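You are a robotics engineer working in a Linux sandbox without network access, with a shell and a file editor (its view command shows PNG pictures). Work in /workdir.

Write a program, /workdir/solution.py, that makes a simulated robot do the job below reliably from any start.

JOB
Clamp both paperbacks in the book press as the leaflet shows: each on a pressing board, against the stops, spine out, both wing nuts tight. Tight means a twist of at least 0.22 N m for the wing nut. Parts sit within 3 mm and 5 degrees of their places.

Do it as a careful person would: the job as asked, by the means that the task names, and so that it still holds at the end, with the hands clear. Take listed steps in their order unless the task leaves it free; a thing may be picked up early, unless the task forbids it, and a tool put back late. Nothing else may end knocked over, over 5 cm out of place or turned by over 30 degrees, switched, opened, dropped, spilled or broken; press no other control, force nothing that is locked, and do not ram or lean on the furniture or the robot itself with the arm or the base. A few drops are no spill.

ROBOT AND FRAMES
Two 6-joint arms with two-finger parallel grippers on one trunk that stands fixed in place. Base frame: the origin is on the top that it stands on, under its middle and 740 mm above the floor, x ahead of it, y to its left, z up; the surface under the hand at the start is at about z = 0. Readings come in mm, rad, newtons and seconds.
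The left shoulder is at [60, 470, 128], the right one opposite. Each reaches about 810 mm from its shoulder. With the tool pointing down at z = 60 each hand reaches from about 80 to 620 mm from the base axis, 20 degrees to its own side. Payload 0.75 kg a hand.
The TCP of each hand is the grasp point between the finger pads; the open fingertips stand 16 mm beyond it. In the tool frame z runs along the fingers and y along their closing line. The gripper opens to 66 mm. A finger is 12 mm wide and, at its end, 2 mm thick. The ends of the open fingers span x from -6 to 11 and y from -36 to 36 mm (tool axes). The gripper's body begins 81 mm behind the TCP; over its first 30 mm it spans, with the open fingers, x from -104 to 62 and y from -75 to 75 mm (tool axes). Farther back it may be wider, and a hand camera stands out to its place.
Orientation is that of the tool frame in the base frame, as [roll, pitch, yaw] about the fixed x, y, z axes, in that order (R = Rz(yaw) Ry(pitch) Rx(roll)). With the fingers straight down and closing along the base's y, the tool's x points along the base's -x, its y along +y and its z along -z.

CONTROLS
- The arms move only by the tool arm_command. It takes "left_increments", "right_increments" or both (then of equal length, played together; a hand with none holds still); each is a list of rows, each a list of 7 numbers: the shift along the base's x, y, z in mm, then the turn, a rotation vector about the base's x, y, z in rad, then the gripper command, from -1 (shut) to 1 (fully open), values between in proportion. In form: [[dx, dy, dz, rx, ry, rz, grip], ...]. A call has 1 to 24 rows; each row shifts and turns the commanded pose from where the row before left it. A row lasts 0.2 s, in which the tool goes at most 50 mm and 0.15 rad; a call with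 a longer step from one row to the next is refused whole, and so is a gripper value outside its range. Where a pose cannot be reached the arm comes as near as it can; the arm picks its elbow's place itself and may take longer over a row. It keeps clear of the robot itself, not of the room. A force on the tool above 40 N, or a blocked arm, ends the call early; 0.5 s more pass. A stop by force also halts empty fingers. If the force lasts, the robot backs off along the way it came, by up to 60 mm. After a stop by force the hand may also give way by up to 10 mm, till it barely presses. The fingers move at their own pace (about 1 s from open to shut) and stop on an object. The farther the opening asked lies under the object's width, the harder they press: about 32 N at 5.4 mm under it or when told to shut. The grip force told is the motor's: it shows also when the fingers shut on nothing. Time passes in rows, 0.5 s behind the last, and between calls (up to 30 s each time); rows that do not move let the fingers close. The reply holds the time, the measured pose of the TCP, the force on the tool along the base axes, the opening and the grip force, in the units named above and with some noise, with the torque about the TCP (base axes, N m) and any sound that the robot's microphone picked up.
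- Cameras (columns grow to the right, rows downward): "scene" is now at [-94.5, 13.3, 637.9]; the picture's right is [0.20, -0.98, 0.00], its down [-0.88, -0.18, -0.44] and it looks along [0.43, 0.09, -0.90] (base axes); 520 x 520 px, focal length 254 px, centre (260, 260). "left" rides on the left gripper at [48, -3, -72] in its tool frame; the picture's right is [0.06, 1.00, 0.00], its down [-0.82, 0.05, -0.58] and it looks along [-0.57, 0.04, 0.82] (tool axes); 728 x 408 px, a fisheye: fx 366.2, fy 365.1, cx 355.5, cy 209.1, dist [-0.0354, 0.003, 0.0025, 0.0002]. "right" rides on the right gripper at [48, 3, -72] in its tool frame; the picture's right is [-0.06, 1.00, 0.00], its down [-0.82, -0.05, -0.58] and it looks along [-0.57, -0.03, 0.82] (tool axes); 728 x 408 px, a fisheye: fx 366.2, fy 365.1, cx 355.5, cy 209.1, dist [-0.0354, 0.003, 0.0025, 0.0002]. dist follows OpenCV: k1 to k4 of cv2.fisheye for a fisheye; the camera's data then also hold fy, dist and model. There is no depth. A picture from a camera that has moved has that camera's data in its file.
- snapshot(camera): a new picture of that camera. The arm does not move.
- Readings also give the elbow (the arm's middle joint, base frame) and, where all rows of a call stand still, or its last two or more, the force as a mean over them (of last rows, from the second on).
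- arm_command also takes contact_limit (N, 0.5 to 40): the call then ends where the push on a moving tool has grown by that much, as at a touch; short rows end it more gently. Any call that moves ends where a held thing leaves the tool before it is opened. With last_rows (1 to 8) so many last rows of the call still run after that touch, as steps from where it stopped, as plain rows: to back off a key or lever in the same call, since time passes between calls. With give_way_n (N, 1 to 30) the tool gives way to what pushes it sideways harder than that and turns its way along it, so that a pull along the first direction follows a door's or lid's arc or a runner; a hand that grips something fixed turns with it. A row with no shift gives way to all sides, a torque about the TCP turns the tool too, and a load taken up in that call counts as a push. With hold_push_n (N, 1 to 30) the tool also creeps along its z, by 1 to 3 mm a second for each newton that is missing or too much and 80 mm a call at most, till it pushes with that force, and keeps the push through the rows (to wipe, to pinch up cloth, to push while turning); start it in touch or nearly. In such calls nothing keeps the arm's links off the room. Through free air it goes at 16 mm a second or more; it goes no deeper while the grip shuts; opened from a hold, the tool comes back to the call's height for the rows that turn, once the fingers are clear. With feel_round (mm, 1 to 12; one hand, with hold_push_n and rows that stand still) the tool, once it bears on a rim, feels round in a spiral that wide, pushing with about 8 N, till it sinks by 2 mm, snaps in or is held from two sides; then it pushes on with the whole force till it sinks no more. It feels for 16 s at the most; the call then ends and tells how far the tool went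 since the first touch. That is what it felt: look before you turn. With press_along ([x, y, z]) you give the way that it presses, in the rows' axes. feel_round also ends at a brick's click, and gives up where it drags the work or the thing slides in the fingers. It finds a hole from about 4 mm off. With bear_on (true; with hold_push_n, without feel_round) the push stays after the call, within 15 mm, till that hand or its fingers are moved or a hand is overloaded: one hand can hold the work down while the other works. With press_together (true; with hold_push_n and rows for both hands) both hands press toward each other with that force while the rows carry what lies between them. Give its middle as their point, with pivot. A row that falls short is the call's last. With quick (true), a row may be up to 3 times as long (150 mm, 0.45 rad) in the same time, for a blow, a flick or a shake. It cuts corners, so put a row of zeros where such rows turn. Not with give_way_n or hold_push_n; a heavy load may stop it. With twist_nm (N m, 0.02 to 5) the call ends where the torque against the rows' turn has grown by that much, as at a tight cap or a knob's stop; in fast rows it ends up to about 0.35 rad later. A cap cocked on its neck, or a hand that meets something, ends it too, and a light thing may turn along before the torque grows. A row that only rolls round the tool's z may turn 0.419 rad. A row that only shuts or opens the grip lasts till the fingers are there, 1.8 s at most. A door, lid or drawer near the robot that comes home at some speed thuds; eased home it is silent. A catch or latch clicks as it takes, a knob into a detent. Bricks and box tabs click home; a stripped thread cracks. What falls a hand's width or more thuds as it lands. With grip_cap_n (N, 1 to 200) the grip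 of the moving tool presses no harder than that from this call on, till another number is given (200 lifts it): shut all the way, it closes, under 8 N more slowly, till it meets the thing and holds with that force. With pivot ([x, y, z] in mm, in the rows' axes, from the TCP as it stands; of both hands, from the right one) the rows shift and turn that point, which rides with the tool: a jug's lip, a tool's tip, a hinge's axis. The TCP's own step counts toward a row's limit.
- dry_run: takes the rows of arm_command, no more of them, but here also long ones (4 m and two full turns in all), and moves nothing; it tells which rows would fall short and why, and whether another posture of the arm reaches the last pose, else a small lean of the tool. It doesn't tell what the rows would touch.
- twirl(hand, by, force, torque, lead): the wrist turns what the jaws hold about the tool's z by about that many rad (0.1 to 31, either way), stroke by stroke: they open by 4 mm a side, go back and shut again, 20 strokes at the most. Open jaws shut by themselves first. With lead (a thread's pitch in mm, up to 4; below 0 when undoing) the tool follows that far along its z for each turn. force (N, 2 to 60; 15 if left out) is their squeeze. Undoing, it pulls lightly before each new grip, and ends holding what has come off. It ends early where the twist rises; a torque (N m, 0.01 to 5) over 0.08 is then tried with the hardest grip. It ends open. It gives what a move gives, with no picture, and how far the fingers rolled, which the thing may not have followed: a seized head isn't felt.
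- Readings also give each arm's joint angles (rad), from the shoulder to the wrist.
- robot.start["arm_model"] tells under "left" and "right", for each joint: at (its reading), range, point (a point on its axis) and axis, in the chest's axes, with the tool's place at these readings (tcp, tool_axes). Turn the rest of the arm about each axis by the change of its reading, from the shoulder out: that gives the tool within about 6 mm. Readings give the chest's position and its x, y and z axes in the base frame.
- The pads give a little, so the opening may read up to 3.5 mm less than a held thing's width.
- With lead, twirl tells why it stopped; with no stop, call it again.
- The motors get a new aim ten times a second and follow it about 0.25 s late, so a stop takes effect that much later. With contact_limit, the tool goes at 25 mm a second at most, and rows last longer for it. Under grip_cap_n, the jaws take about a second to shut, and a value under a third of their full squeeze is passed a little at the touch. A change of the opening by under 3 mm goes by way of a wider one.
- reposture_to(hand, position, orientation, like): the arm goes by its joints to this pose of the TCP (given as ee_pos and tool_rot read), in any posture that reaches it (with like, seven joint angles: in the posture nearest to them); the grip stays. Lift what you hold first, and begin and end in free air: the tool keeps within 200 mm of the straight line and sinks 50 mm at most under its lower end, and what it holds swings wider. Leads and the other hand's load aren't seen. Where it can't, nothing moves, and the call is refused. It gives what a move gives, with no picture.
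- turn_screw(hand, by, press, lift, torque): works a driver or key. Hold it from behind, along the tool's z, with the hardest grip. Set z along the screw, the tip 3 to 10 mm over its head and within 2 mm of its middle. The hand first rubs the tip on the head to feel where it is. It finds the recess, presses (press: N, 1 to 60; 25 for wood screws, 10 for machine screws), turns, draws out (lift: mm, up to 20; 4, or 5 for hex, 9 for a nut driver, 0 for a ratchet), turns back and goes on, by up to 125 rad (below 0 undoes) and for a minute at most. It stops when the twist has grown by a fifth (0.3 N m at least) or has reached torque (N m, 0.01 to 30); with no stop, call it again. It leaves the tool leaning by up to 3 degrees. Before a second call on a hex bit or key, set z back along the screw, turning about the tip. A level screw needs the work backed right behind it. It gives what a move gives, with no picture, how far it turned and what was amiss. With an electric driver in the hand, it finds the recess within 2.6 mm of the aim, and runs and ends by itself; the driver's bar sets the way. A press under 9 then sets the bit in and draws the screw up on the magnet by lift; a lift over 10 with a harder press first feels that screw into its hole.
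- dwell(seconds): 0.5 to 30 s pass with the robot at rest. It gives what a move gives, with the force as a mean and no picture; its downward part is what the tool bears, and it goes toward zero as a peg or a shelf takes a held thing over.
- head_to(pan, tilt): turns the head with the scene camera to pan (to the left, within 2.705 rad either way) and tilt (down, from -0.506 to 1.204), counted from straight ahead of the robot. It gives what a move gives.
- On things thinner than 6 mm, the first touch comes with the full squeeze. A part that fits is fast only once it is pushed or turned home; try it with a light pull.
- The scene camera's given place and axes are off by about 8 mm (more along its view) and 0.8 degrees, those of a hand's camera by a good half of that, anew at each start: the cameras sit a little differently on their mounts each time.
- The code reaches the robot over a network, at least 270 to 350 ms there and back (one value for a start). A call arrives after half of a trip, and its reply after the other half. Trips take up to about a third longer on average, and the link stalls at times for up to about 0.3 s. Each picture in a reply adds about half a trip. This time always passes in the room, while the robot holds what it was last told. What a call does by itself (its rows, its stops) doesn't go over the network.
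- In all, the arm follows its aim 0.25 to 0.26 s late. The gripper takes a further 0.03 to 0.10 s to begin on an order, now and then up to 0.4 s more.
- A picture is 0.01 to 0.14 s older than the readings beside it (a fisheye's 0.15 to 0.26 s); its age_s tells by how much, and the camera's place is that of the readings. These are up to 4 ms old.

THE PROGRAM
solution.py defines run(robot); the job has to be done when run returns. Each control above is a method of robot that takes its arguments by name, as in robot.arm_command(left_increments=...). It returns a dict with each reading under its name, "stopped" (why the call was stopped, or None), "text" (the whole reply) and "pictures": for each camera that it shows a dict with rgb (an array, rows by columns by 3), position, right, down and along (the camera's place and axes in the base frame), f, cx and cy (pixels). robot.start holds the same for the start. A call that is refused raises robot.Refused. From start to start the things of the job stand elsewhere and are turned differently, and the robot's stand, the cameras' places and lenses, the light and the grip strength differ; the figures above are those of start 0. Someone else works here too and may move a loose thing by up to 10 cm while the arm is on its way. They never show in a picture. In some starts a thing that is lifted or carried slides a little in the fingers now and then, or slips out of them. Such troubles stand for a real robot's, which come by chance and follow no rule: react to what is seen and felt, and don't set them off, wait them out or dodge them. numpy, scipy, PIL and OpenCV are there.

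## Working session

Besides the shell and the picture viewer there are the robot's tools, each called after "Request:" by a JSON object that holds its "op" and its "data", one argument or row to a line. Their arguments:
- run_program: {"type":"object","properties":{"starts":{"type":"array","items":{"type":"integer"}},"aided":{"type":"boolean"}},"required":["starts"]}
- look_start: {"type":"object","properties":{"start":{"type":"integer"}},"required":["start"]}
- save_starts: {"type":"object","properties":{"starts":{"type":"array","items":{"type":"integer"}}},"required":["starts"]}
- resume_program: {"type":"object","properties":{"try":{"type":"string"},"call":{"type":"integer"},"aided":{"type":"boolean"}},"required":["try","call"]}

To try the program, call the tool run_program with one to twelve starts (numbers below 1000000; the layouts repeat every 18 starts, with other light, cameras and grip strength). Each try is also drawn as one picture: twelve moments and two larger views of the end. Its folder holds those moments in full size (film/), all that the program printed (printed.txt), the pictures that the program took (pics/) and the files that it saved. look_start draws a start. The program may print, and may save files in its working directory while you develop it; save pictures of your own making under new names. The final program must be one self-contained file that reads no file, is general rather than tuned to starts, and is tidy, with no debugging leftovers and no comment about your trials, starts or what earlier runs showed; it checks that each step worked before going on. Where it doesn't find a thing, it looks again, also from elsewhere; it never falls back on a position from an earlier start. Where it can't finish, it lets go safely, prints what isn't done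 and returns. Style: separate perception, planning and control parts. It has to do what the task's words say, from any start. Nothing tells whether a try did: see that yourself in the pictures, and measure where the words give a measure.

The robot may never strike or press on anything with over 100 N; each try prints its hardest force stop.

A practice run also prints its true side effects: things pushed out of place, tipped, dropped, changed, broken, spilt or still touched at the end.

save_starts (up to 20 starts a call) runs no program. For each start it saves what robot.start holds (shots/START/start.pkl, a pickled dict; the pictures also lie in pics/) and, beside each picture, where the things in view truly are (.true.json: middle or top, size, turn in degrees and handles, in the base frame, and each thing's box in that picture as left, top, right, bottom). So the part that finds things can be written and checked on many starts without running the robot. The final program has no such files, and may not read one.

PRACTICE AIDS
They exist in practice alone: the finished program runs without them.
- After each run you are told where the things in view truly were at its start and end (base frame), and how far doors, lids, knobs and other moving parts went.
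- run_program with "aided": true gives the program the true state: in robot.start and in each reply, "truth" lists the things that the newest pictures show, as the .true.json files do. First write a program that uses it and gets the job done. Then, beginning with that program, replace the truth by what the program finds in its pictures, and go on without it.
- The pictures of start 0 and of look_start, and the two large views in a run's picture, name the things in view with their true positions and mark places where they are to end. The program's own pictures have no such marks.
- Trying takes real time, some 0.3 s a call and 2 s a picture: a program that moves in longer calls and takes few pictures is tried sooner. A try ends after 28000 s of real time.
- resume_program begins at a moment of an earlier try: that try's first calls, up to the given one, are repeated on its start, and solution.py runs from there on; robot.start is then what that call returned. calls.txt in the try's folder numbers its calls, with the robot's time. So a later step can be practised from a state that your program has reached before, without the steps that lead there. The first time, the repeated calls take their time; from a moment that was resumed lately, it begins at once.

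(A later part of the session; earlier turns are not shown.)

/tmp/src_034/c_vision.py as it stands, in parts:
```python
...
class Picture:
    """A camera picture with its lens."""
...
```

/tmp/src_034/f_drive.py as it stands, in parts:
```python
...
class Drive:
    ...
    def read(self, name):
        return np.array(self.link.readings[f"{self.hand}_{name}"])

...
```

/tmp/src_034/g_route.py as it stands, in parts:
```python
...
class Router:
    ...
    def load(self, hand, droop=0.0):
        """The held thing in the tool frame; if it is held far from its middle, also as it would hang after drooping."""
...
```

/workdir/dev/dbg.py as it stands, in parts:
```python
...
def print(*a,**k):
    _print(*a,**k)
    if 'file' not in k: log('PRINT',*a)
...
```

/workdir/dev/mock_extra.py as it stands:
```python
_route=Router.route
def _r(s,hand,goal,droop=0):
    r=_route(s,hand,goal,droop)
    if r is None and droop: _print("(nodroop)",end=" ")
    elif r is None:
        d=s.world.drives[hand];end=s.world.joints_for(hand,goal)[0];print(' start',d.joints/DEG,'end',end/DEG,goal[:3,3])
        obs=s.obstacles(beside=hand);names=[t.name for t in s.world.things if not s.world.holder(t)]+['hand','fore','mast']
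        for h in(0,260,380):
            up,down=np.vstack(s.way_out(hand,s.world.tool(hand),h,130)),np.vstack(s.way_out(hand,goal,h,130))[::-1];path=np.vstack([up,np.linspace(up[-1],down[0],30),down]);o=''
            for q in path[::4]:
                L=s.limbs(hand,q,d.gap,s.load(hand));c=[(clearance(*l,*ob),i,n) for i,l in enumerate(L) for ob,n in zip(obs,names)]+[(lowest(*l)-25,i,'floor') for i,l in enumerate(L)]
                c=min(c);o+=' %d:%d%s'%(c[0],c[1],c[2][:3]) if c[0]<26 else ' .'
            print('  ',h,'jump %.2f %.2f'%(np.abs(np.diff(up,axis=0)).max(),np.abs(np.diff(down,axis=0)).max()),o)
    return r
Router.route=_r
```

```bash
cd /workdir && cat dev/dbg.py dev/drop.py; cat /tmp/x.py; ls runs | tail -40; ls runs/036_start0 | head -50; ls dev
```

```text
import time,pickle
np.set_printoptions(suppress=True,precision=1,linewidth=190)
_log=open('log.txt','w');_t0=time.time();_S={}
def log(*a):
    print('[%3d]'%_S.get('n',0),*a,file=_log);_log.flush()
def tw(T): return to_twist(T)*[1,1,1,1/DEG,1/DEG,1/DEG]
_call=Link.call
def _c(self,control,**k):
    r=_call(self,control,**k);_S['n']=_S.get('n',0)+1;_S['link']=self
    if r.get('stopped'): log('STOPPED',control,r['stopped'])
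    for w in('thud','click','crack','sound'):
        if w in r.get('text',''): log('SOUND',[l for l in r['text'].split('\n') if w in l]);break
    if r.get('truth'): _S.setdefault('truth',{}).update({n:[t for t in r['truth'] if t['name']==n] for n in{t['name'] for t in r['truth']}})
    return r
Link.call=_c
def truth(name):
    return [(t['centre'],t['yaw'],t['tilt']) for t in _S.get('truth',{}).get(name,[])]
_pic=Eyes.picture
def _p(self,name,**k):
    p=_pic(self,name,**k);p.n=_S['n'];p.k=_S['k']=_S.get('k',0)+1;p.over=p.data['rgb'][:,:,::-1].copy();return p
Eyes.picture=_p
def _draw(p,shape,T,col,screens=()):
    s=Sighting(p,shape,T,screens)
    for x in s.pixels[s.clear]: cv2.circle(p.over,tuple((x*8).round().astype(int)),6,col,-1,cv2.LINE_AA,3)
    cv2.imwrite('ov_%04d_%s.jpg'%(p.n,p.name),p.over[::-1,::-1] if p.name!='scene' else p.over,[1,88])
_match=match
def match(picture,shape,expected,cov,screens=()):
    f=_match(picture,shape,expected,cov,screens)
    if _S.get('record'):
        with open('matches.pkl','ab') as o: pickle.dump(dict(n=picture.n,k=picture.k,name=picture.name,clear=np.packbits(picture.clear>0),white=_S['job'].eyes.white[picture.name],what=_S.get('what'),colour=shape.colour,expected=expected,cov=cov,screens=[(a.boxes,b) for a,b in screens],pose=f.pose,share=f.share,count=f.count,contrast=f.contrast),o)
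    _S.setdefault('fits',[]).append(f);return f
_see=Eyes.see
def _s(self,p,thing,**k):
    _S['what']=thing.name;w=self.world;rel=w.relation(p.name,p,thing);P0=w.pose(thing);_S['fits']=[];sc=self.screens(p,[thing]);cov=w.covariance.copy()
    f=_see(self,p,thing,**k);g=f or _S['fits'][0]
    c2=w.covariance;w.covariance=cov;chi=w.weigh(g,rel)[2];w.covariance=c2
    _draw(p,thing.shape,g.pose,(0,0,255) if f else (255,0,255),sc)
    _S['what']=None;P=w.pose(thing);mid=shift(thing.shape.bounds.mean(0))
    log(' see',p.name,thing.name,'OK' if f else 'FAIL',' '.join('(%d %.2f %.2f)'%(x.count,x.share,x.contrast) for x in _S['fits']),'chi %.0f'%chi,'d',tw(inverse(rel[0]@mid)@g.pose@mid),'at',(P@mid)[:3,3],'yaw %.1f'%(yaw_of(P)/DEG),'up',P[:3,2]/DEG,('held %s'%tw(_S['job'].grasps[w.holder(thing)].pose@w.values[thing]) if w.holder(thing) else ''))
    return f
Eyes.see=_s
def state(h,goal=None,tag=''):
    d=h.drive;P=h.pose
    log(tag,h.name,'at',P[:3,3],('err %s %s'%(P[:3,3]-goal[:3,3],rotation_of(P@inverse(goal))/DEG) if goal is not None else ''),'F',d.read('contact_force'),'T',np.array2string(d.read('torque'),precision=2),'gap',d.gap,d.read('grasp_force'))
def calib(w):
    for h in HANDS: log(h,'off',w.values[h,'offsets']/DEG,'sd',np.sqrt(np.diag(w.covariance)[w.slots[h,'offsets']])/DEG,'mount',tw(inverse(MOUNTS[h])@w.values[h,'mount']),'slack',tw(w.values[h,'slack']))
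    log('scene',tw(w.values['scene']))

_leg=Planner.next_leg
def _l(self,thing,targets,between=(),**k):
    t=time.process_time();r=_leg(self,thing,targets,between,**k)
    log('PLAN',thing.name,'places',len(between),'%.1fs'%(time.process_time()-t),r and (r.hand,'grasp',[i for i,g in enumerate(thing.grasps) if g is r.grasp],'final' if r.final else 'via',tw(r.stop.poses[0])))
    return r
Planner.next_leg=_l
def everything(j): return [j.press,j.leaflet]+j.boards+j.books+[j.platen]+j.nuts+[j.rack,j.clutter]
def save(j,tag):
    E=everything(j);k=lambda x:E.index(x) if isinstance(x,Thing) else x;w=j.world
    d=dict(values={k(a):v for a,v in w.values.items()},slots={k(a):v for a,v in w.slots.items()},cov=w.covariance,carrier={k(a):k(b) for a,b in w.carrier.items()},last=w.last,
      drives={h:(x.aim,x.sag,x.opening,x.lead) for h,x in w.drives.items()},readings={a:v for a,v in j.link.readings.items() if a!='truth'},white=j.eyes.white,doubtful={k(a):v for a,v in j.eyes.doubtful.items()},grasps={h:tuple(g) for h,g in j.grasps.items()},clutter=j.clutter.shape.boxes,n=_S['n'],extra=_S.get('extra'))
    pickle.dump(d,open('%s.pkl'%tag,'wb'));log('SAVED',tag,'call',_S['n'])
def load(robot,path):
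    d=pickle.load(open(path,'rb'))
    class R:
        start={**d['readings'],**{k:v for k,v in robot.start.items() if k!='pictures'},'pictures':pickle.load(open('/workdir/shots/0/start.pkl','rb'))['pictures']}
        def __getattr__(s,n): return getattr(robot,n)
    j=Job(R());E=everything(j);k=lambda x:E[x] if isinstance(x,int) else x;w=j.world
    w.values={k(a):v for a,v in d['values'].items()};w.slots={k(a):v for a,v in d['slots'].items()};w.covariance=d['cov'];w.carrier={k(a):k(b) for a,b in d['carrier'].items()};w.last=d['last']
    for h,x in w.drives.items():
        x.aim,x.sag,x.opening,x.lead=d['drives'][h];log(h,'joint diff',(x.joints-np.array(d['readings'][h+'_joint angles'])[x.arm.used]*x.arm.signs)*1000)
    j.clutter.shape.boxes=d.get('clutter',j.clutter.shape.boxes);j.eyes.white=d['white'];j.eyes.doubtful={k(a):v for a,v in d['doubtful'].items()} if 'doubtful' in d else {k(a):v<32 for a,v in d['pixels'].items()};j.grasps={h:Grasp(*g) for h,g in d['grasps'].items()};_S['n']=d['n'];_S['job']=j;_S['extra']=d.get('extra')
    return j

_follow=Drive.follow
def _fo(self,path,touching=False,**k):
    q0=self.joints;r=_follow(self,path,touching,**k)
    if _S.get('record'):
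        with open('drive.pkl','ab') as o: pickle.dump(dict(n=_S['n'],hand=self.hand,q0=q0,goal=np.array(path[-1]),before=np.array(path[max(-2,-len(path))]),q=self.joints,aim=self.aim,sag=self.sag,touching=touching,F=self.read('contact_force'),T=self.read('torque'),tool=self.arm.tool(self.joints),screws=self.arm.screws(self.joints),held=getattr(_S['job'].world.held(self.hand),'name',None)),o)
    return r
Drive.follow=_fo

import traceback
import builtins;_print=builtins.print
def print(*a,**k):
    _print(*a,**k)
    if 'file' not in k: log('PRINT',*a)
def _wrap(cls,name,before=None,after=None):
    f=getattr(cls,name)
    @functools.wraps(f)
    def g(self,*a,**k):
        if before: before(self,*a,**k)
        r=f(self,*a,**k)
        if after: after(self,r,*a,**k)
        return r
    setattr(cls,name,g)
def _ch(j,r,hand,*a,**k):
    t=j.world.held(hand.name);state(hand,None,'hold')
    if np.hypot(*j.in_press(t)[:2,3])<160: log('   in press',t.name,tw(j.in_press(t)),'holes %s'%j.holes(t)[:,2] if t in j.boards+[j.platen] else '')
_wrap(Job,'check_hold',after=_ch)
_wrap(Job,'inspect',after=lambda j,r,h,t:log('INSPECT',t.name,r,tw(j.in_press(t))))
_wrap(Job,'push_book',before=lambda j,b,h,s,e:log('PUSH',s,'%.1f'%e,j.misfit(b,h)/(1,1,DEG)),after=lambda j,r,b,h,s,e:log('PUSHED',s,r,j.misfit(b,h)/(1,1,DEG)))
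_wrap(Job,'seat_book',after=lambda j,r,b,h:log('SEATED',j.misfit(b,h)/(1,1,DEG)))
_wrap(Job,'get_clear',before=lambda j,h:state(h,None,'CLEAR'))
_wrap(Job,'calibrate',after=lambda j,r:calib(j.world))
_wrap(Job,'scan',after=lambda j,r,*a:log('SCAN',[(t.name[:5],list(map(round,j.middle_of(t))),round(yaw_of(j.world.pose(t))/DEG)) for t in j.world.things if t not in j.world.carrier and t is not j.clutter]))
_wrap(Planner,'turner',after=lambda p,r,n:_S.__setitem__('turner',r))
def _rn(j,h,n):
    _S['rolls']=[];_S['j6']=h.drive.joints[5];_S['off']=(inverse(j.world.pose(n))@h.pose@shift(16*Z))[:3,3]
_wrap(Job,'reach_nut',after=_rn)
_wrap(Drive,'roll',after=lambda d,r,a,*x,**k:_S.setdefault('rolls',[]).append('%.0f:%.2f'%((d.joints[5]-_S.get('j6',0))/DEG,d.twist)))
_wrap(Job,'turn_nut',after=lambda j,r,n,limit=None:log('TURN',j.nuts.index(n),_S['turner'][0],'lean %.0f'%(np.linalg.norm(_S['turner'][1])/DEG),'limit',limit,r,'level %.1f'%j.nut_level(n),'off',_S['off'],' '.join(_S['rolls'])))
def _at(j,step):
    _S['job']=j;_S['step']=_S.get('step',-1)+1;log('STEP',_S['step'],getattr(step,'func',step).__name__,'t',j.link.readings['time_s'],'cpu %.0f'%time.process_time())
    if _S['step']: save(j,'step%d'%_S['step'])
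_wrap(Job,'attempt',before=_at)
_att=Job.attempt
def _a2(j,step):
    try: return _att(j,step)
    except Exception: log('CRASH',traceback.format_exc()[-900:]);raise
Job.attempt=_a2
_wrap(Router,'route',after=lambda s,r,h,g,d=0:(r is None) and log('NOROUTE',h,'%.2f'%d,g[:3,3]))
_run=run
def run(robot):
    _S['step']=-1;_S['n']=0;_S['record']=type(robot).__name__!='Mock'
    try: _run(robot)
    except Exception: print(traceback.format_exc()[-700:])
def resume(robot,path,step):
    j=load(robot,path);steps=j.steps()[step:];_S['step']=step-1
    try:
        while steps and j.attempt(steps[0][1]): steps.pop(0)
        j.leave();print('left',len(steps))
    except Exception: print(traceback.format_exc()[-700:])
_wrap(Job,'examine',after=lambda j,r,th,pt,*a:log('EXAMINE',pt,[(t.name[:5],list(map(round,j.middle_of(t))),round(yaw_of(j.world.pose(t))/DEG),'%.2f %.2f'%tuple(j.world.pose(t)[2,[0,2]])) for t in j.kind_of(th) if t in j.world.values]))
# practice only: opens the fingers somewhere in the first travel after a lift
_call2=Link.call
def _dc(self,control,**k):
    a=_S.get('drop')
    if a and control=='arm_command' and _S.get('intravel'):
        key=[x for x in k if x.endswith('_increments')][0];h=key.split('_')[0];w=_S['job'].world
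        if w.held(h) is a['thing'] and a['lifts']==0:
            rows=k[key]
            for i,r in enumerate(rows):
                a['left']-=np.linalg.norm(r[:3])
                if a['left']<0:
                    rows=[list(x) for x in rows[:i+4]]
                    for x in rows[i:]: x[6]=0.5
                    r=_call2(self,control,**{key:rows});_S['drop']=None
                    d=w.drives[h];d.opening=49.5
                    log('DROPPED',a['thing'].name,'near',w.tool(h)[:3,3]);_S['dropped']=a['thing']
                    return {**r,'stopped':'made to drop it'}
    return _call2(self,control,**k)
Link.call=_dc
_tr=Hand.travel
def _t2(self,goal):
    _S['intravel']=True
    try: return _tr(self,goal)
    finally: _S['intravel']=False
Hand.travel=_t2
def _tk(j,r,hand,thing,grasp):
    a=_S.get('drop')
    if a and r and a['thing'] is thing:
        a['lifts']=0 if (_S['leg'].final or a['first']) else 1
_wrap(Job,'take',after=_tk)
_wrap(Job,'first_leg',after=lambda j,r,*a:_S.__setitem__('leg',r))
def arm_drop(thing,rng,lo=40,hi=300):
    _S['drop']=dict(thing=thing,left=rng.uniform(lo,hi),first=rng.random()<0.5,lifts=1)
def seed_of(robot): return np.random.default_rng(int(abs(sum(robot.start['left_ee_pos'])+robot.start['pictures']['scene']['rgb'].sum()%1000)*10))
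_gc=Job.get_clear
def _g2(j,hand):
    t=_S.get('dropped')
    if t is not None and j.world.held(hand.name) is t: j.world.forget(t);_S['dropped']=None
    return _gc(j,hand)
Job.get_clear=_g2
def run(robot):
    _S['step']=-1;_S['n']=0;_S['record']=False
    rng=seed_of(robot);j=Job(robot);st=j.steps()
    j.attempt(st[0][1]);j.attempt(st[1][1])
    for book in j.books:
        arm_drop(book,rng,90,330)
        try: j.lay_book(book,59)
        except Trouble as t: print('T',t)
        try:
            for h in j.hands.values(): j.get_clear(h)
            j.park();j.link.call('head_to',pan=0.0,tilt=1.0)
            shots=[];p=j.eyes.picture('scene');shots.append((p.name,p.data,p.clear>0,j.world.camera('scene',p)))
            tr=_S['truth'][book.name][0];print(book.name,tr['centre'],tr['yaw'],tr['tilt']);log('TRUTH',tr)
            save(j,'fallen%d'%j.books.index(book))
            c=np.array(tr['centre'],float);n=nearer_hand(c);views=[]
            j.world.place(j.rack if 0 else book,shift(c),5,5)
            for _ in range(2):
                if j.view(n,c,280,views):
                    views.append(j.world.tool(n));p=j.eyes.picture(n);shots.append((p.name,p.data,p.clear>0,j.world.camera(n,p)))
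            pickle.dump(dict(shots=shots,truth=_S['truth'],white=j.eyes.white),open('shots%d.pkl'%j.books.index(book),'wb'))
            j.park()
        except Exception: print(traceback.format_exc()[-500:])
031_start81
031_start85
031_start86
031_start87
031_start88
031_start89
032_start81
033_start76
034_start100
034_start101
034_start90
034_start91
034_start92
034_start93
034_start94
034_start95
034_start96
034_start97
034_start98
034_start99
035_start0
035_start1
035_start12
035_start13
035_start15
035_start17
035_start2
035_start3
035_start5
035_start6
035_start8
035_start9
036_start0
036_start1
036_start12
036_start13
036_start3
036_start5
036_start6
036_start8
calls.txt
fallen0.pkl
fallen1.pkl
film
film.png
log.txt
ov_0008_scene.jpg
ov_0010_left.jpg
ov_0013_left.jpg
ov_0015_left.jpg
ov_0017_left.jpg
ov_0020_right.jpg
ov_0022_right.jpg
ov_0024_right.jpg
ov_0026_right.jpg
ov_0030_left.jpg
ov_0032_left.jpg
ov_0034_left.jpg
ov_0038_left.jpg
ov_0039_scene.jpg
ov_0043_left.jpg
ov_0045_left.jpg
ov_0047_left.jpg
ov_0053_left.jpg
ov_0055_left.jpg
ov_0057_left.jpg
ov_0059_left.jpg
ov_0061_left.jpg
ov_0063_left.jpg
ov_0065_left.jpg
ov_0067_left.jpg
ov_0071_left.jpg
ov_0074_scene.jpg
ov_0078_right.jpg
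ov_0080_right.jpg
ov_0082_right.jpg
ov_0086_right.jpg
ov_0104_scene.jpg
ov_0108_right.jpg
ov_0110_right.jpg
ov_0112_right.jpg
ov_0118_right.jpg
ov_0122_right.jpg
ov_0127_right.jpg
ov_0132_left.jpg
ov_0134_left.jpg
ov_0136_left.jpg
ov_0140_left.jpg
pics
printed.txt
c1.pkl
c1.py
c2.pkl
c2.py
c3.py
c4.py
c5.pkl
c5.py
c6.py
c7.py
col.py
cover.py
crop.py
dbg.py
drop.py
e1.py
ed.py
f1.py
f2.py
k1.py
k2.py
k3.py
k4.py
k5.py
k6.py
k7.py
kin0.py
l1.py
l2.py
mock.py
mock_extra.py
mont.py
n1.py
n2.py
n3.py
n4.py
n5.py
n6.py
n7.py
p1.py
plan_test.py
q1.py
q2.py
r1.py
rd.py
rematch.py
setup.py
slides.py
v1.py
v2.py
v3.py
v4.py
v5.py
vis0.py
why.py
x1.py
x2.py
x3.py
x4.py
x5.py
x6.py
x7.py
x8.py
x9.py
xlib.py
y1.py
y2.py
y3.py
y4.py
y5.py
y6.py
```

```bash
cd /workdir && cat dev/mont.py dev/plan_test.py dev/mock.py; ls start0 start0/pics; python - <<'E'
import pickle,cv2,numpy as np,glob
ims=[]
for s in (0,1,3,5,6,8,12,13):
    for k in (0,1):
        try: d=pickle.load(open(f'runs/036_start{s}/shots{k}.pkl','rb'))
        except Exception as e: print(s,k,'none');continue
        n=['green paperback','pink paperback'][k]
        print(s,k,[ (x[0]) for x in d['shots']],[ (a,b[0]['centre'],b[0]['yaw'],b[0]['tilt']) for a,b in d['truth'].items() if 'ook' in a or 'paper' in a])
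E
```

```text
import sys,glob
from PIL import Image,ImageDraw
# usage: mont.py out cols scale rot files...
out,cols,sc,rot=sys.argv[1],int(sys.argv[2]),float(sys.argv[3]),int(sys.argv[4])
fs=sys.argv[5:]
ims=[]
for f in fs:
    im=Image.open(f).convert('RGB')
    if rot and im.size[0]!=im.size[1]: im=im.rotate(rot)
    im=im.resize((int(im.size[0]*sc),int(im.size[1]*sc)),Image.LANCZOS)
    ImageDraw.Draw(im).text((3,3),f.split('/')[-1],fill=(255,255,0))
    ims.append(im)
W=max(i.size[0] for i in ims);H=max(i.size[1] for i in ims)
M=Image.new('RGB',(W*cols,H*((len(ims)+cols-1)//cols)))
for k,i in enumerate(ims): M.paste(i,(W*(k%cols),H*(k//cols)))
M.save(out)
import os,sys;os.makedirs('/tmp/w',exist_ok=True);os.chdir('/tmp/w')
import json,glob
src=open('/workdir/solution.py').read();exec(src)
def log(*a):pass
def layout(s):
    T={}
    for f in glob.glob(f'/workdir/shots/{s}/pics/*.true.json'):
        for t in json.load(open(f))['things']: T[(t['name'],tuple(t['centre']))]=t
    return list(T.values())
def truepose(t):
    x,y,z=t['centre'];n=t['name'];a=t['yaw']*DEG
    if 'paperback' in n: return flat(x,y,z-.5,a-np.pi/2)@STANDING
    T=flat(x,y,z,a)
    if n=='wing nut' and t['tilt']>30: T=T@turn(t['tilt']*DEG*X)
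    return T@shift(0,0,-t['size'][2]/2)
def make(s):
    class R: start=pickle.load(open(f'/workdir/shots/{s}/start.pkl','rb'))
    j=Job(R());w=j.world;L=layout(s);by=lambda n:[t for t in L if t['name']==n]
    for n,ths in(('press base',[j.press]),('pressing board',j.boards),('green paperback',j.books[:1]),('pink paperback',j.books[1:]),('press platen',[j.platen]),('wing nut',j.nuts),('book press leaflet',[j.leaflet])):
        for t,th in zip(by(n),ths): w.place(th,truepose(t),1,1)
    if j.leaflet not in w.values: w.place(j.leaflet,flat(540 if s==6 else 630,100,0,-np.pi/2),1,1)
    h=by('press parts holder')[0];w.place(j.rack,flat(*h['centre'][:2],0,h['yaw']*DEG),1,1)
    wall=675 if s in(0,14) else 725;end=-385 if s in(0,5,17) else -435 if s in(6,9) else -335
    for a,b in(((wall-95,end-60,0),(740,end+55,105)),((wall-125,end-200,0),(740,end-60,105)),((wall-95,420,0),(740,530,105)),((wall-125,530,0),(740,670,105))): j.clutter.shape.solid(a,b)
    w.place(j.clutter,np.eye(4),1,1)
    boxes=[(inverse(flat(*t['centre'],t['yaw']*DEG)),np.array(t['size'][:2])/2+18) for t in L if t['name'] in('press base','press parts holder','board rest','book press leaflet','press platen')]
    def bare(p):
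        ok=(np.hypot(p[...,0],p[...,1])>66)&((p[...,0]>0)|(abs(p[...,1])>70))&(p[...,0]>-80)
        for T,h in boxes: ok&=(np.abs(carry(T,p)[...,:2])>h).any(-1)
        return ok
    return j,bare
import sys;args=sys.argv[1:];__name__='x'
exec(open('/workdir/dev/plan_test.py').read())
VERB=args and args[0]=='-v'
def log(*a):
    if VERB: _print(*a)
    elif a[0]=='PLAN' and a[-1]: _print(a[1][:2]+':'+a[-1][0][0].upper()+str(a[-1][2]),end=' ')
    elif a[0]=='TURN' and _S.get('lt')!=(a[1],a[3]) and a[5] is None: _S['lt']=(a[1],a[3]);_print(a[2][0],a[3],end=' ')
if VERB: args=args[1:]
class Mock:
    Refused=Exception
    def __init__(s,k):
        s.start=pickle.load(open(f'/workdir/shots/{k}/start.pkl','rb'));s.r={a:b for a,b in s.start.items() if a!='pictures'};s.k=k;s.rows=0;s.calls=0
        s.arm={h:Kinematics(s.r['arm_model'][h],s.r['chest position']) for h in HANDS}
        s.T={h:s.arm[h].tool(np.array(s.r[h+'_joint angles'])[s.arm[h].used]*s.arm[h].signs) for h in HANDS}
    def arm_command(s,**k):
        s.calls+=1
        for h in HANDS:
            rows=k.get(h+'_increments',[]);assert len(rows)<=24
            for r in rows:
                s.rows+=1;assert np.linalg.norm(r[:3])<=50 and np.linalg.norm(r[3:6])<=.419,r
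                T=turn(r[3:6])@s.T[h];T[:3,3]=s.T[h][:3,3]+r[:3];s.T[h]=T
                q,sp=s.arm[h].solve(T)
                if (sp<0 or s.arm[h].room(q)<0) and not hasattr(s,'said'): s.said=1;print('  OUT OF REACH',h,sp,q,[f.name for f in traceback.extract_stack()][-9:])
                s.r[h+'_joint angles']=list(np.insert(q*s.arm[h].signs,2,0));g=33*(r[6]+1)
                if g<1:
                    j=_S['job'];w=j.world;th=w.held(h)
                    g=j.grasps[h].width if th else min([(np.dot((1,60),separation(w.pose(t)@x.pose,T)),x.width) for t in w.things for x in t.grasps])[1]
                s.r[h+'_finger_gap']=g
            if rows:
                j=_S['job'];tz=0;T=s.T[h]
                for n in j.nuts:
                    if n in j.stack and separation(j.world.pose(n),T)[0]<38 and j.nut_level(n)<121.9 and rows[0][3:6]@T[:3,2]>0: tz=.5
                s.r[h+'_torque']=list(-tz*T[:3,2])
        return dict(s.r)
    def reposture_to(s,**k): return dict(s.r)
    def head_to(s,**k): return dict(s.r)
    def dwell(s,**k): return dict(s.r)
    def snapshot(s,camera): s.calls+=1;return dict(stopped=None,pictures=s.start['pictures'])
Drive.BAND=Drive.BAND*1e-6
class FP:
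    def __init__(s,n): s.name=n;s.given_pose=np.eye(4)
Eyes.picture=lambda s,n,**k:(s.link.call('snapshot',camera=n),FP(n))[1];Eyes.see=lambda s,p,t,**k:True;Eyes.check_fingers=lambda s,h:True;Eyes.see_turn=lambda *a:None
def _f(s,p,things,floors=None,askew=1):
    j=_S['job'];E=everything(j)
    for t in things:
        if t not in s.world.values: s.world.place(t,_S['w0'].values[_S['E0'][E.index(t)]],1,1);s.doubtful[t]=p.name=='scene' and t in j.nuts
Eyes.find=_f
def find_leaflet(p,c): return _S['w0'].values[_S['E0'][1]]
def save(*a):pass
if os.path.exists('/workdir/dev/mock_extra.py'): exec(open('/workdir/dev/mock_extra.py').read())
for k in map(int,args):
    j0,bare=make(k);_S['w0']=j0.world;_S['E0']=everything(j0);Eyes.bare_table=lambda s,p,m,b=():bare;clutter_shape=lambda *a:j0.clutter.shape
    m=Mock(k);t=time.time();run(m);print('start',k,'calls',m.calls,'rows',m.rows,'%.0fs'%(time.time()-t),flush=True)
start0:
pics

start0/pics:
000_left.json
000_left.png
000_right.json
000_right.png
000_scene.json
000_scene.png
0 0 ['scene', 'right', 'right'] [('book press leaflet', [556.0, -6.0, 133.0], -93.0, 0), ('green paperback', [264.0, -38.0, 58.0], -180.0, 86), ('book pocket packet', [610.0, -505.0, 85.0], -88.0, 0), ('carbon paper packet', [610.0, -505.0, 51.0], -91.0, 0), ('pink paperback', [345.0, -177.0, 61.0], -93.0, 90), ('paper clip packet', [630.0, 525.0, 42.0], -86.0, 0)]
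0 1 ['scene', 'right', 'right'] [('book press leaflet', [556.0, -6.0, 133.0], -93.0, 0), ('green paperback', [264.0, -38.0, 58.0], -180.0, 86), ('book pocket packet', [610.0, -505.0, 85.0], -88.0, 0), ('carbon paper packet', [610.0, -505.0, 51.0], -91.0, 0), ('pink paperback', [126.0, -73.0, 74.0], 156.0, 180), ('paper clip packet', [630.0, 525.0, 42.0], -86.0, 0)]
1 0 ['scene', 'right', 'right'] [('book pocket packet', [660.0, -455.0, 85.0], -88.0, 0), ('pink paperback', [410.0, -140.0, 61.0], -90.0, 90), ('green paperback', [198.0, -43.0, 34.0], -31.0, 75), ('carbon paper packet', [660.0, -455.0, 51.0], -91.0, 0), ('book press leaflet', [622.0, 133.0, 133.0], -91.0, 0), ('paper clip packet', [680.0, 575.0, 42.0], -86.0, 0)]
1 1 ['scene', 'right', 'right'] [('book pocket packet', [660.0, -455.0, 85.0], -88.0, 0), ('pink paperback', [147.0, -240.0, 13.0], 0.0, 89), ('green paperback', [198.0, -43.0, 34.0], -31.0, 75), ('carbon paper packet', [660.0, -455.0, 51.0], -91.0, 0), ('book press leaflet', [622.0, 133.0, 133.0], -91.0, 0), ('paper clip packet', [680.0, 575.0, 42.0], -86.0, 0)]
3 0 ['scene', 'right', 'right'] [('book press leaflet', [612.0, 102.0, 133.0], -91.0, 0), ('carbon paper packet', [660.0, -455.0, 51.0], -91.0, 0), ('pink paperback', [397.0, -150.0, 61.0], -93.0, 90), ('book pocket packet', [660.0, -455.0, 85.0], -88.0, 0), ('green paperback', [367.0, -117.0, 86.0], -101.0, 95), ('paper clip packet', [680.0, 575.0, 42.0], -86.0, 0)]
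3 1 ['scene', 'right', 'right'] [('book press leaflet', [612.0, 102.0, 133.0], -91.0, 0), ('carbon paper packet', [660.0, -455.0, 51.0], -91.0, 0), ('pink paperback', [397.0, -150.0, 61.0], -93.0, 90), ('book pocket packet', [660.0, -455.0, 85.0], -88.0, 0), ('green paperback', [367.0, -117.0, 86.0], -101.0, 95), ('paper clip packet', [680.0, 575.0, 42.0], -86.0, 0)]
5 0 ['scene', 'left', 'left'] [('carbon paper packet', [660.0, -505.0, 51.0], -91.0, 0), ('green paperback', [191.0, 153.0, 53.0], 177.0, 90), ('book press leaflet', [614.0, 57.0, 133.0], -90.0, 0), ('book pocket packet', [660.0, -505.0, 85.0], -88.0, 0), ('pink paperback', [410.0, -190.0, 61.0], -90.0, 90)]
5 1 ['scene', 'right', 'right'] [('carbon paper packet', [660.0, -505.0, 51.0], -91.0, 0), ('green paperback', [191.0, 153.0, 53.0], 177.0, 90), ('book press leaflet', [614.0, 57.0, 133.0], -90.0, 0), ('book pocket packet', [660.0, -505.0, 85.0], -88.0, 0), ('pink paperback', [392.0, -165.0, 39.0], 130.0, 90), ('paper clip packet', [680.0, 525.0, 42.0], -86.0, 0)]
6 0 ['scene', 'right', 'right'] [('green paperback', [383.0, -105.0, 15.0], 90.0, 90), ('pink paperback', [408.0, -239.0, 61.0], -90.0, 90), ('paper clip packet', [680.0, 475.0, 42.0], -86.0, 0), ('book pocket packet', [660.0, -555.0, 85.0], -88.0, 0), ('book press leaflet', [553.0, 101.0, 133.0], -88.0, 0), ('carbon paper packet', [660.0, -555.0, 51.0], -91.0, 0)]
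6 1 ['scene', 'left', 'left'] [('green paperback', [383.0, -105.0, 15.0], 90.0, 90), ('pink paperback', [-3.0, 145.0, 9.0], 28.0, 90), ('paper clip packet', [680.0, 475.0, 42.0], -86.0, 0), ('book pocket packet', [660.0, -555.0, 85.0], -88.0, 0), ('book press leaflet', [553.0, 101.0, 133.0], -88.0, 0), ('carbon paper packet', [660.0, -555.0, 51.0], -91.0, 0)]
8 0 ['scene', 'right', 'right'] [('pink paperback', [410.0, -140.0, 61.0], -90.0, 90), ('green paperback', [369.0, -46.0, 50.0], -133.0, 79), ('book press leaflet', [627.0, 114.0, 133.0], -91.0, 0), ('book pocket packet', [660.0, -455.0, 85.0], -88.0, 0), ('paper clip packet', [680.0, 575.0, 42.0], -86.0, 0), ('carbon paper packet', [660.0, -455.0, 51.0], -91.0, 0)]
8 1 ['scene', 'right', 'right'] [('pink paperback', [198.0, -270.0, 31.0], -168.0, 90), ('green paperback', [369.0, -46.0, 50.0], -133.0, 79), ('book press leaflet', [627.0, 114.0, 133.0], -91.0, 0), ('book pocket packet', [660.0, -455.0, 85.0], -88.0, 0), ('paper clip packet', [680.0, 575.0, 42.0], -86.0, 0), ('carbon paper packet', [660.0, -455.0, 51.0], -91.0, 0)]
12 0 ['scene', 'left', 'left'] [('pink paperback', [401.0, -124.0, 61.0], -90.0, 90), ('book press leaflet', [608.0, 183.0, 133.0], -89.0, 0), ('green paperback', [118.0, 165.0, 10.0], -40.0, 90), ('book pocket packet', [660.0, -455.0, 85.0], -88.0, 0), ('carbon paper packet', [660.0, -455.0, 51.0], -91.0, 0)]
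12 1 ['scene', 'right', 'right'] [('pink paperback', [233.0, -168.0, 66.0], -72.0, 94), ('book press leaflet', [608.0, 183.0, 133.0], -89.0, 0), ('green paperback', [118.0, 165.0, 10.0], -40.0, 90), ('book pocket packet', [660.0, -455.0, 85.0], -88.0, 0), ('carbon paper packet', [660.0, -455.0, 51.0], -91.0, 0)]
13 0 ['scene', 'left', 'left'] [('book pocket packet', [660.0, -455.0, 85.0], -88.0, 0), ('carbon paper packet', [660.0, -455.0, 51.0], -91.0, 0), ('green paperback', [321.0, 54.0, 53.0], 174.0, 90), ('pink paperback', [410.0, -140.0, 61.0], -90.0, 90), ('book press leaflet', [629.0, 164.0, 133.0], -89.0, 0), ('paper clip packet', [680.0, 575.0, 42.0], -86.0, 0)]
13 1 ['scene', 'right', 'right'] [('book pocket packet', [660.0, -455.0, 85.0], -88.0, 0), ('carbon paper packet', [660.0, -455.0, 51.0], -91.0, 0), ('green paperback', [321.0, 54.0, 53.0], 174.0, 90), ('pink paperback', [410.0, -140.0, 61.0], -90.0, 90), ('book press leaflet', [629.0, 164.0, 133.0], -89.0, 0), ('paper clip packet', [680.0, 575.0, 42.0], -86.0, 0)]
```

```bash
cd /workdir && python - <<'E'
import pickle,cv2,numpy as np,glob,os
os.makedirs('/tmp/f',exist_ok=True)
fs=[]
for s in (0,1,3,5,6,8,12,13):
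    for k in (0,1):
        d=pickle.load(open(f'runs/036_start{s}/shots{k}.pkl','rb'))
        im=d['shots'][1][1]['rgb'][::-1,::-1,::-1]
        cv2.imwrite(f'/tmp/f/s{s}_{k}.png',im);fs.append(f'/tmp/f/s{s}_{k}.png')
os.system('python dev/mont.py /tmp/m.png 3 0.72 0 '+' '.join(fs))
E
```

```text
(no output)
```

View /tmp/m.png

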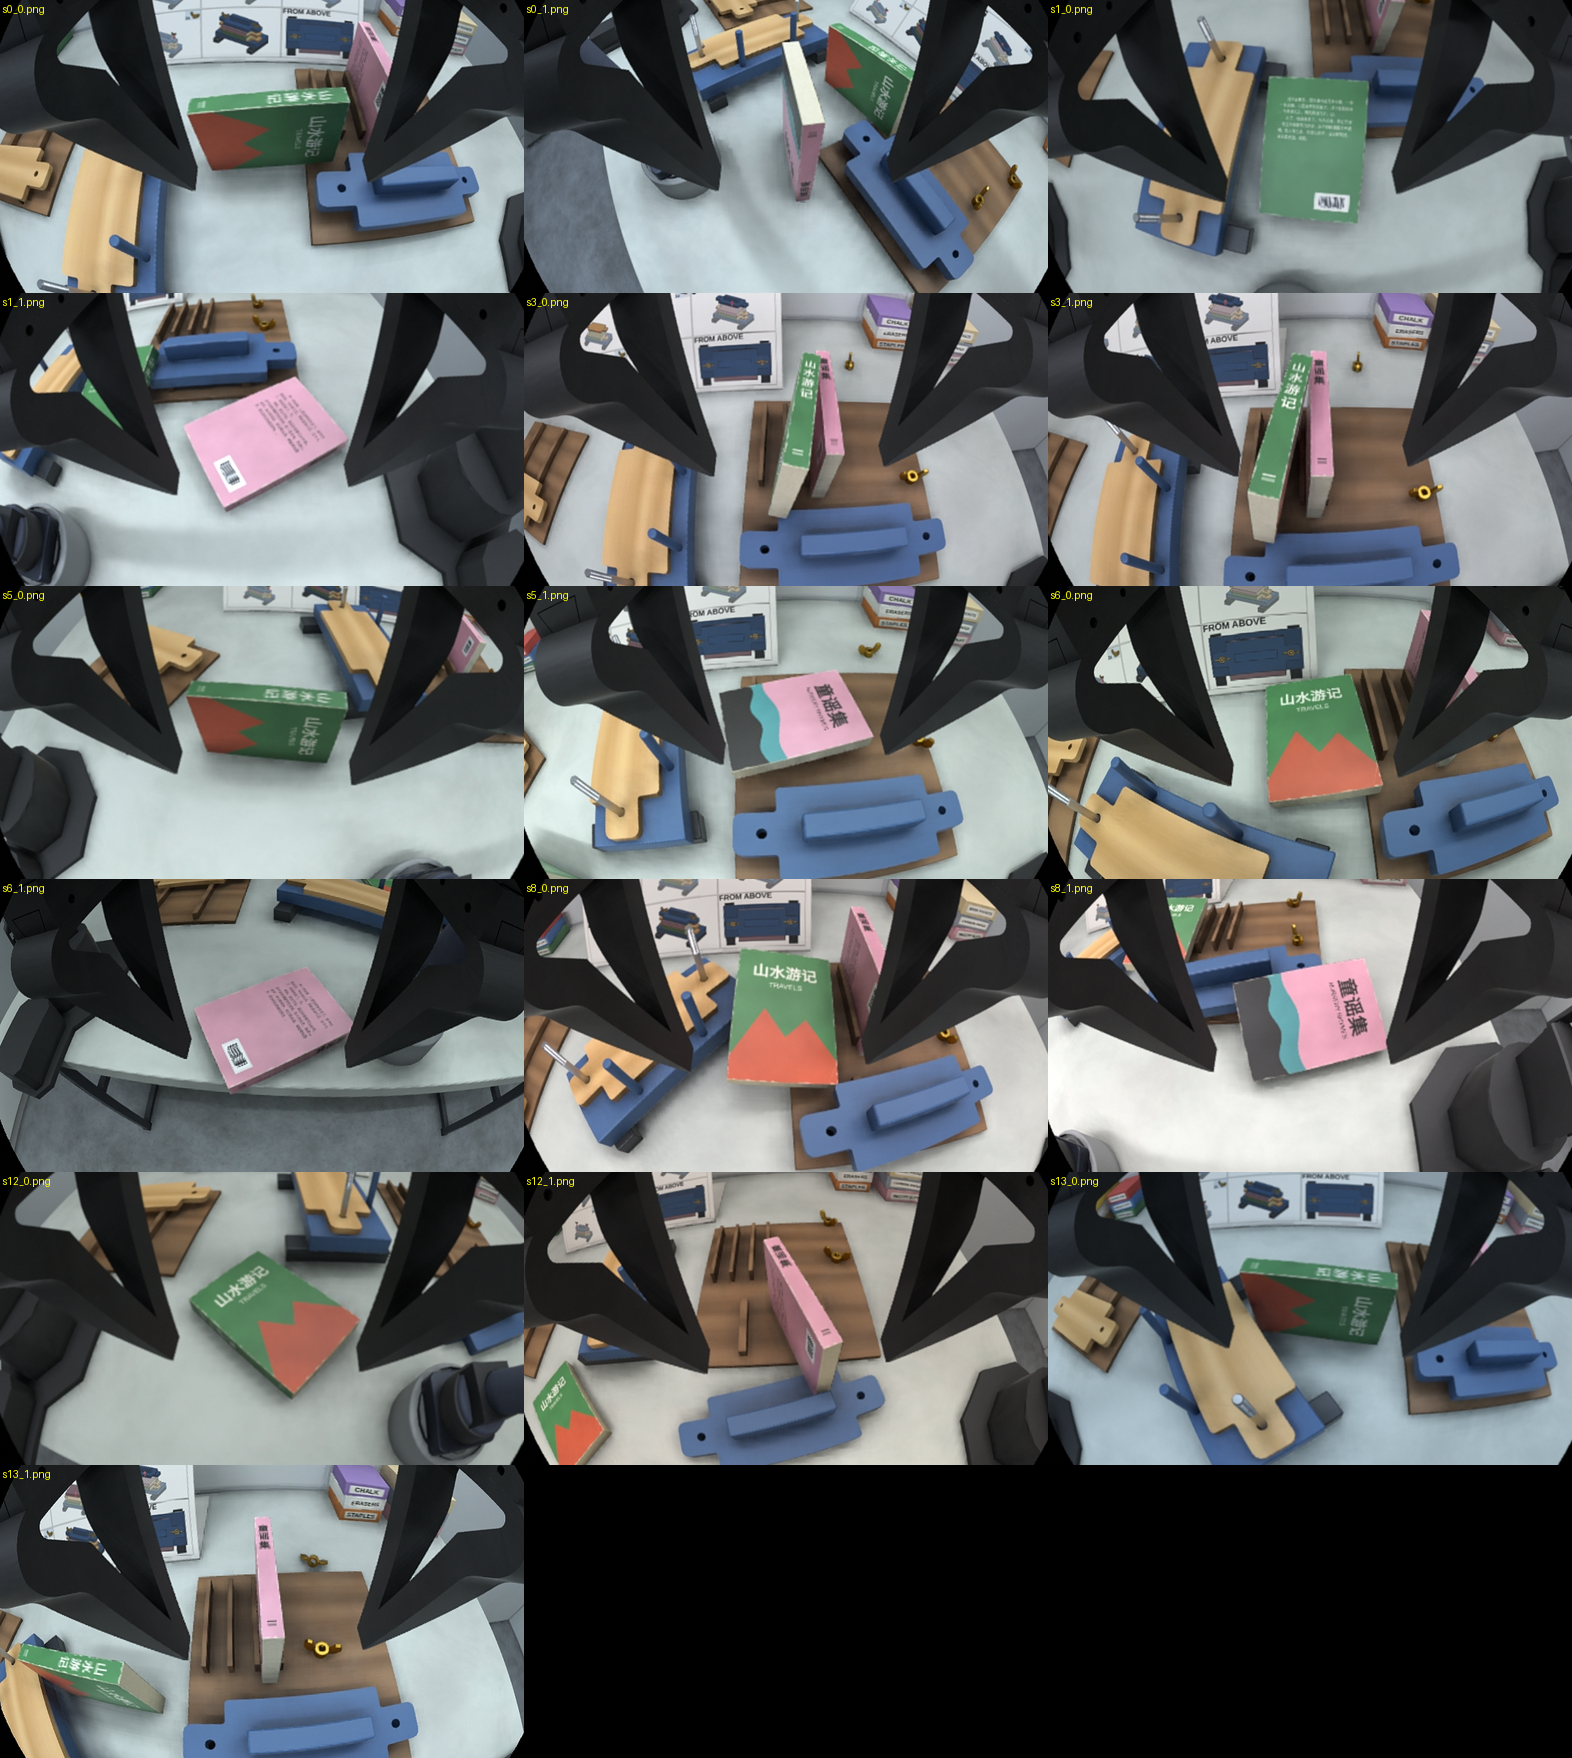

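View /workdir/start0/pics/000_scene.png

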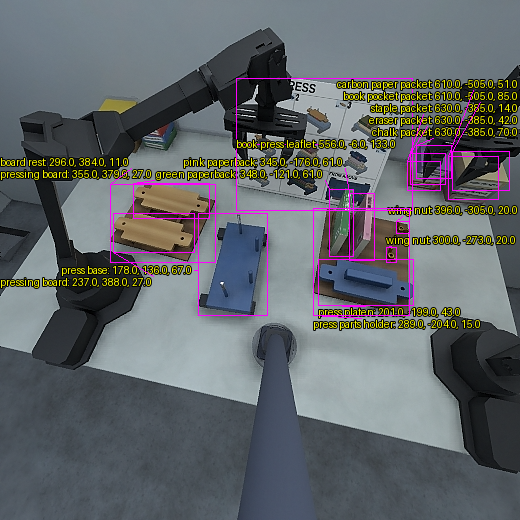

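```bash
cd /workdir && cat dev/ed.py; cat > dev/b1.py <<'E'
import sys;args=sys.argv[1:];__name__='x'
exec(open('/workdir/dev/plan_test.py').read())
def cases():
    for s in (0,1,3,5,6,8,12,13):
        for k in (0,1):
            if (s,k) in((3,1),(13,1)): continue
            yield s,k
def loaded(s,k):
    class R: start={}
    d=pickle.load(open(f'/workdir/runs/036_start{s}/shots{k}.pkl','rb'))
    j=load(R(),f'/workdir/runs/036_start{s}/fallen{k}.pkl')
    return j,d
def pic(d,i):
    name,data,clear,cam=d['shots'][i];p=Picture(data,d['white'][name]);p.clear=np.float32(clear);p.name=name;p.over=data['rgb'][:,:,::-1].copy();p.n=0
    return p,cam
E
cat > /tmp/t1.py <<'E'
exec(open('/workdir/dev/b1.py').read())
pts={(12,0):[(420,230),(380,170)],(5,1):[(290,180),(320,180),(380,190)]}
for s,k in cases():
    j,d=loaded(s,k);p,cam=pic(d,1)
    c=p.colours[::2,::2].reshape(-1,3)
    o=c[(c[:,0]>0.6)&(c[:,1]>-0.8)&(c[:,2]>-1.5)];t=c[(c[:,0]<-0.45)&(abs(c[:,1])<0.2)&(c[:,2]>-1.2)]
    _print(s,k,len(o),np.round(np.percentile(o,[10,50,90],axis=0).T,2).tolist() if len(o)>200 else '',len(t),np.round(np.percentile(t,[10,50,90],axis=0).T,2).tolist() if len(t)>200 else '')
E
python /tmp/t1.py; python - <<'E'
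import pickle
d=pickle.load(open('/workdir/shots/0/start.pkl','rb'));print(d['arm_model']['right']['range'])
E
grep -n "SAVED\|TRUTH" runs/036_start12/log.txt; grep -c . runs/036_start12/calls.txt
```

```text
def sub(path,*pairs):
    s=open(path).read()
    for a,b in zip(pairs[::2],pairs[1::2]):
        assert s.count(a)==1,(path,a,s.count(a));s=s.replace(a,b)
    open(path,'w').write(s)
def between(path,a,b,new):
    s=open(path).read();i=s.index(a);j=s.index(b,i) if b else len(s);open(path,'w').write(s[:i]+new+s[j:])
0 0 1205 [[0.65, 0.68, 0.69], [-0.22, -0.21, -0.19], [-1.24, -1.18, -1.14]] 0 
0 1 570 [[0.67, 0.72, 0.74], [-0.24, -0.22, -0.2], [-1.18, -1.12, -1.09]] 0 
1 0 0  0 
1 1 0  0 
3 0 1  0 
5 0 1030 [[0.63, 0.65, 0.67], [-0.23, -0.22, -0.2], [-1.25, -1.17, -1.13]] 0 
5 1 116  433 [[-0.5, -0.49, -0.46], [0.05, 0.05, 0.06], [-0.25, -0.2, -0.17]]
6 0 2259 [[0.62, 0.64, 0.67], [-0.19, -0.17, -0.16], [-0.62, -0.58, -0.52]] 0 
6 1 8  0 
8 0 2204 [[0.61, 0.63, 0.67], [-0.2, -0.18, -0.15], [-0.6, -0.54, -0.53]] 0 
8 1 2  603 [[-0.47, -0.46, -0.45], [0.05, 0.06, 0.06], [-0.22, -0.18, -0.16]]
12 0 123  0 
12 1 712 [[0.71, 0.73, 0.74], [-0.28, -0.26, -0.25], [-0.67, -0.65, -0.62]] 0 
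13 0 897 [[0.66, 0.71, 0.76], [-0.26, -0.21, -0.05], [-1.48, -1.42, -0.98]] 0 
[[-3.05433, 3.05433], [-1.81514, 1.22173], [0.0, 0.0], [0.03491, 3.10669], [-3.05433, 3.05433], [-1.8326, 2.19911], [-3.05433, 3.05433]]
16:[ 27] SAVED step1 call 27
95:[116] TRUTH {'name': 'green paperback', 'centre': [118.0, 165.0, 10.0], 'size': [20.0, 105.0, 148.0], 'yaw': -40.0, 'tilt': 90, 'foot_top_z': [0.0, 20.0]}
96:[116] SAVED fallen0 call 116
117:[149] TRUTH {'name': 'pink paperback', 'centre': [233.0, -168.0, 66.0], 'size': [17.0, 105.0, 148.0], 'yaw': -72.0, 'tilt': 94, 'foot_top_z': [8.0, 123.0]}
118:[149] SAVED fallen1 call 149
156
```

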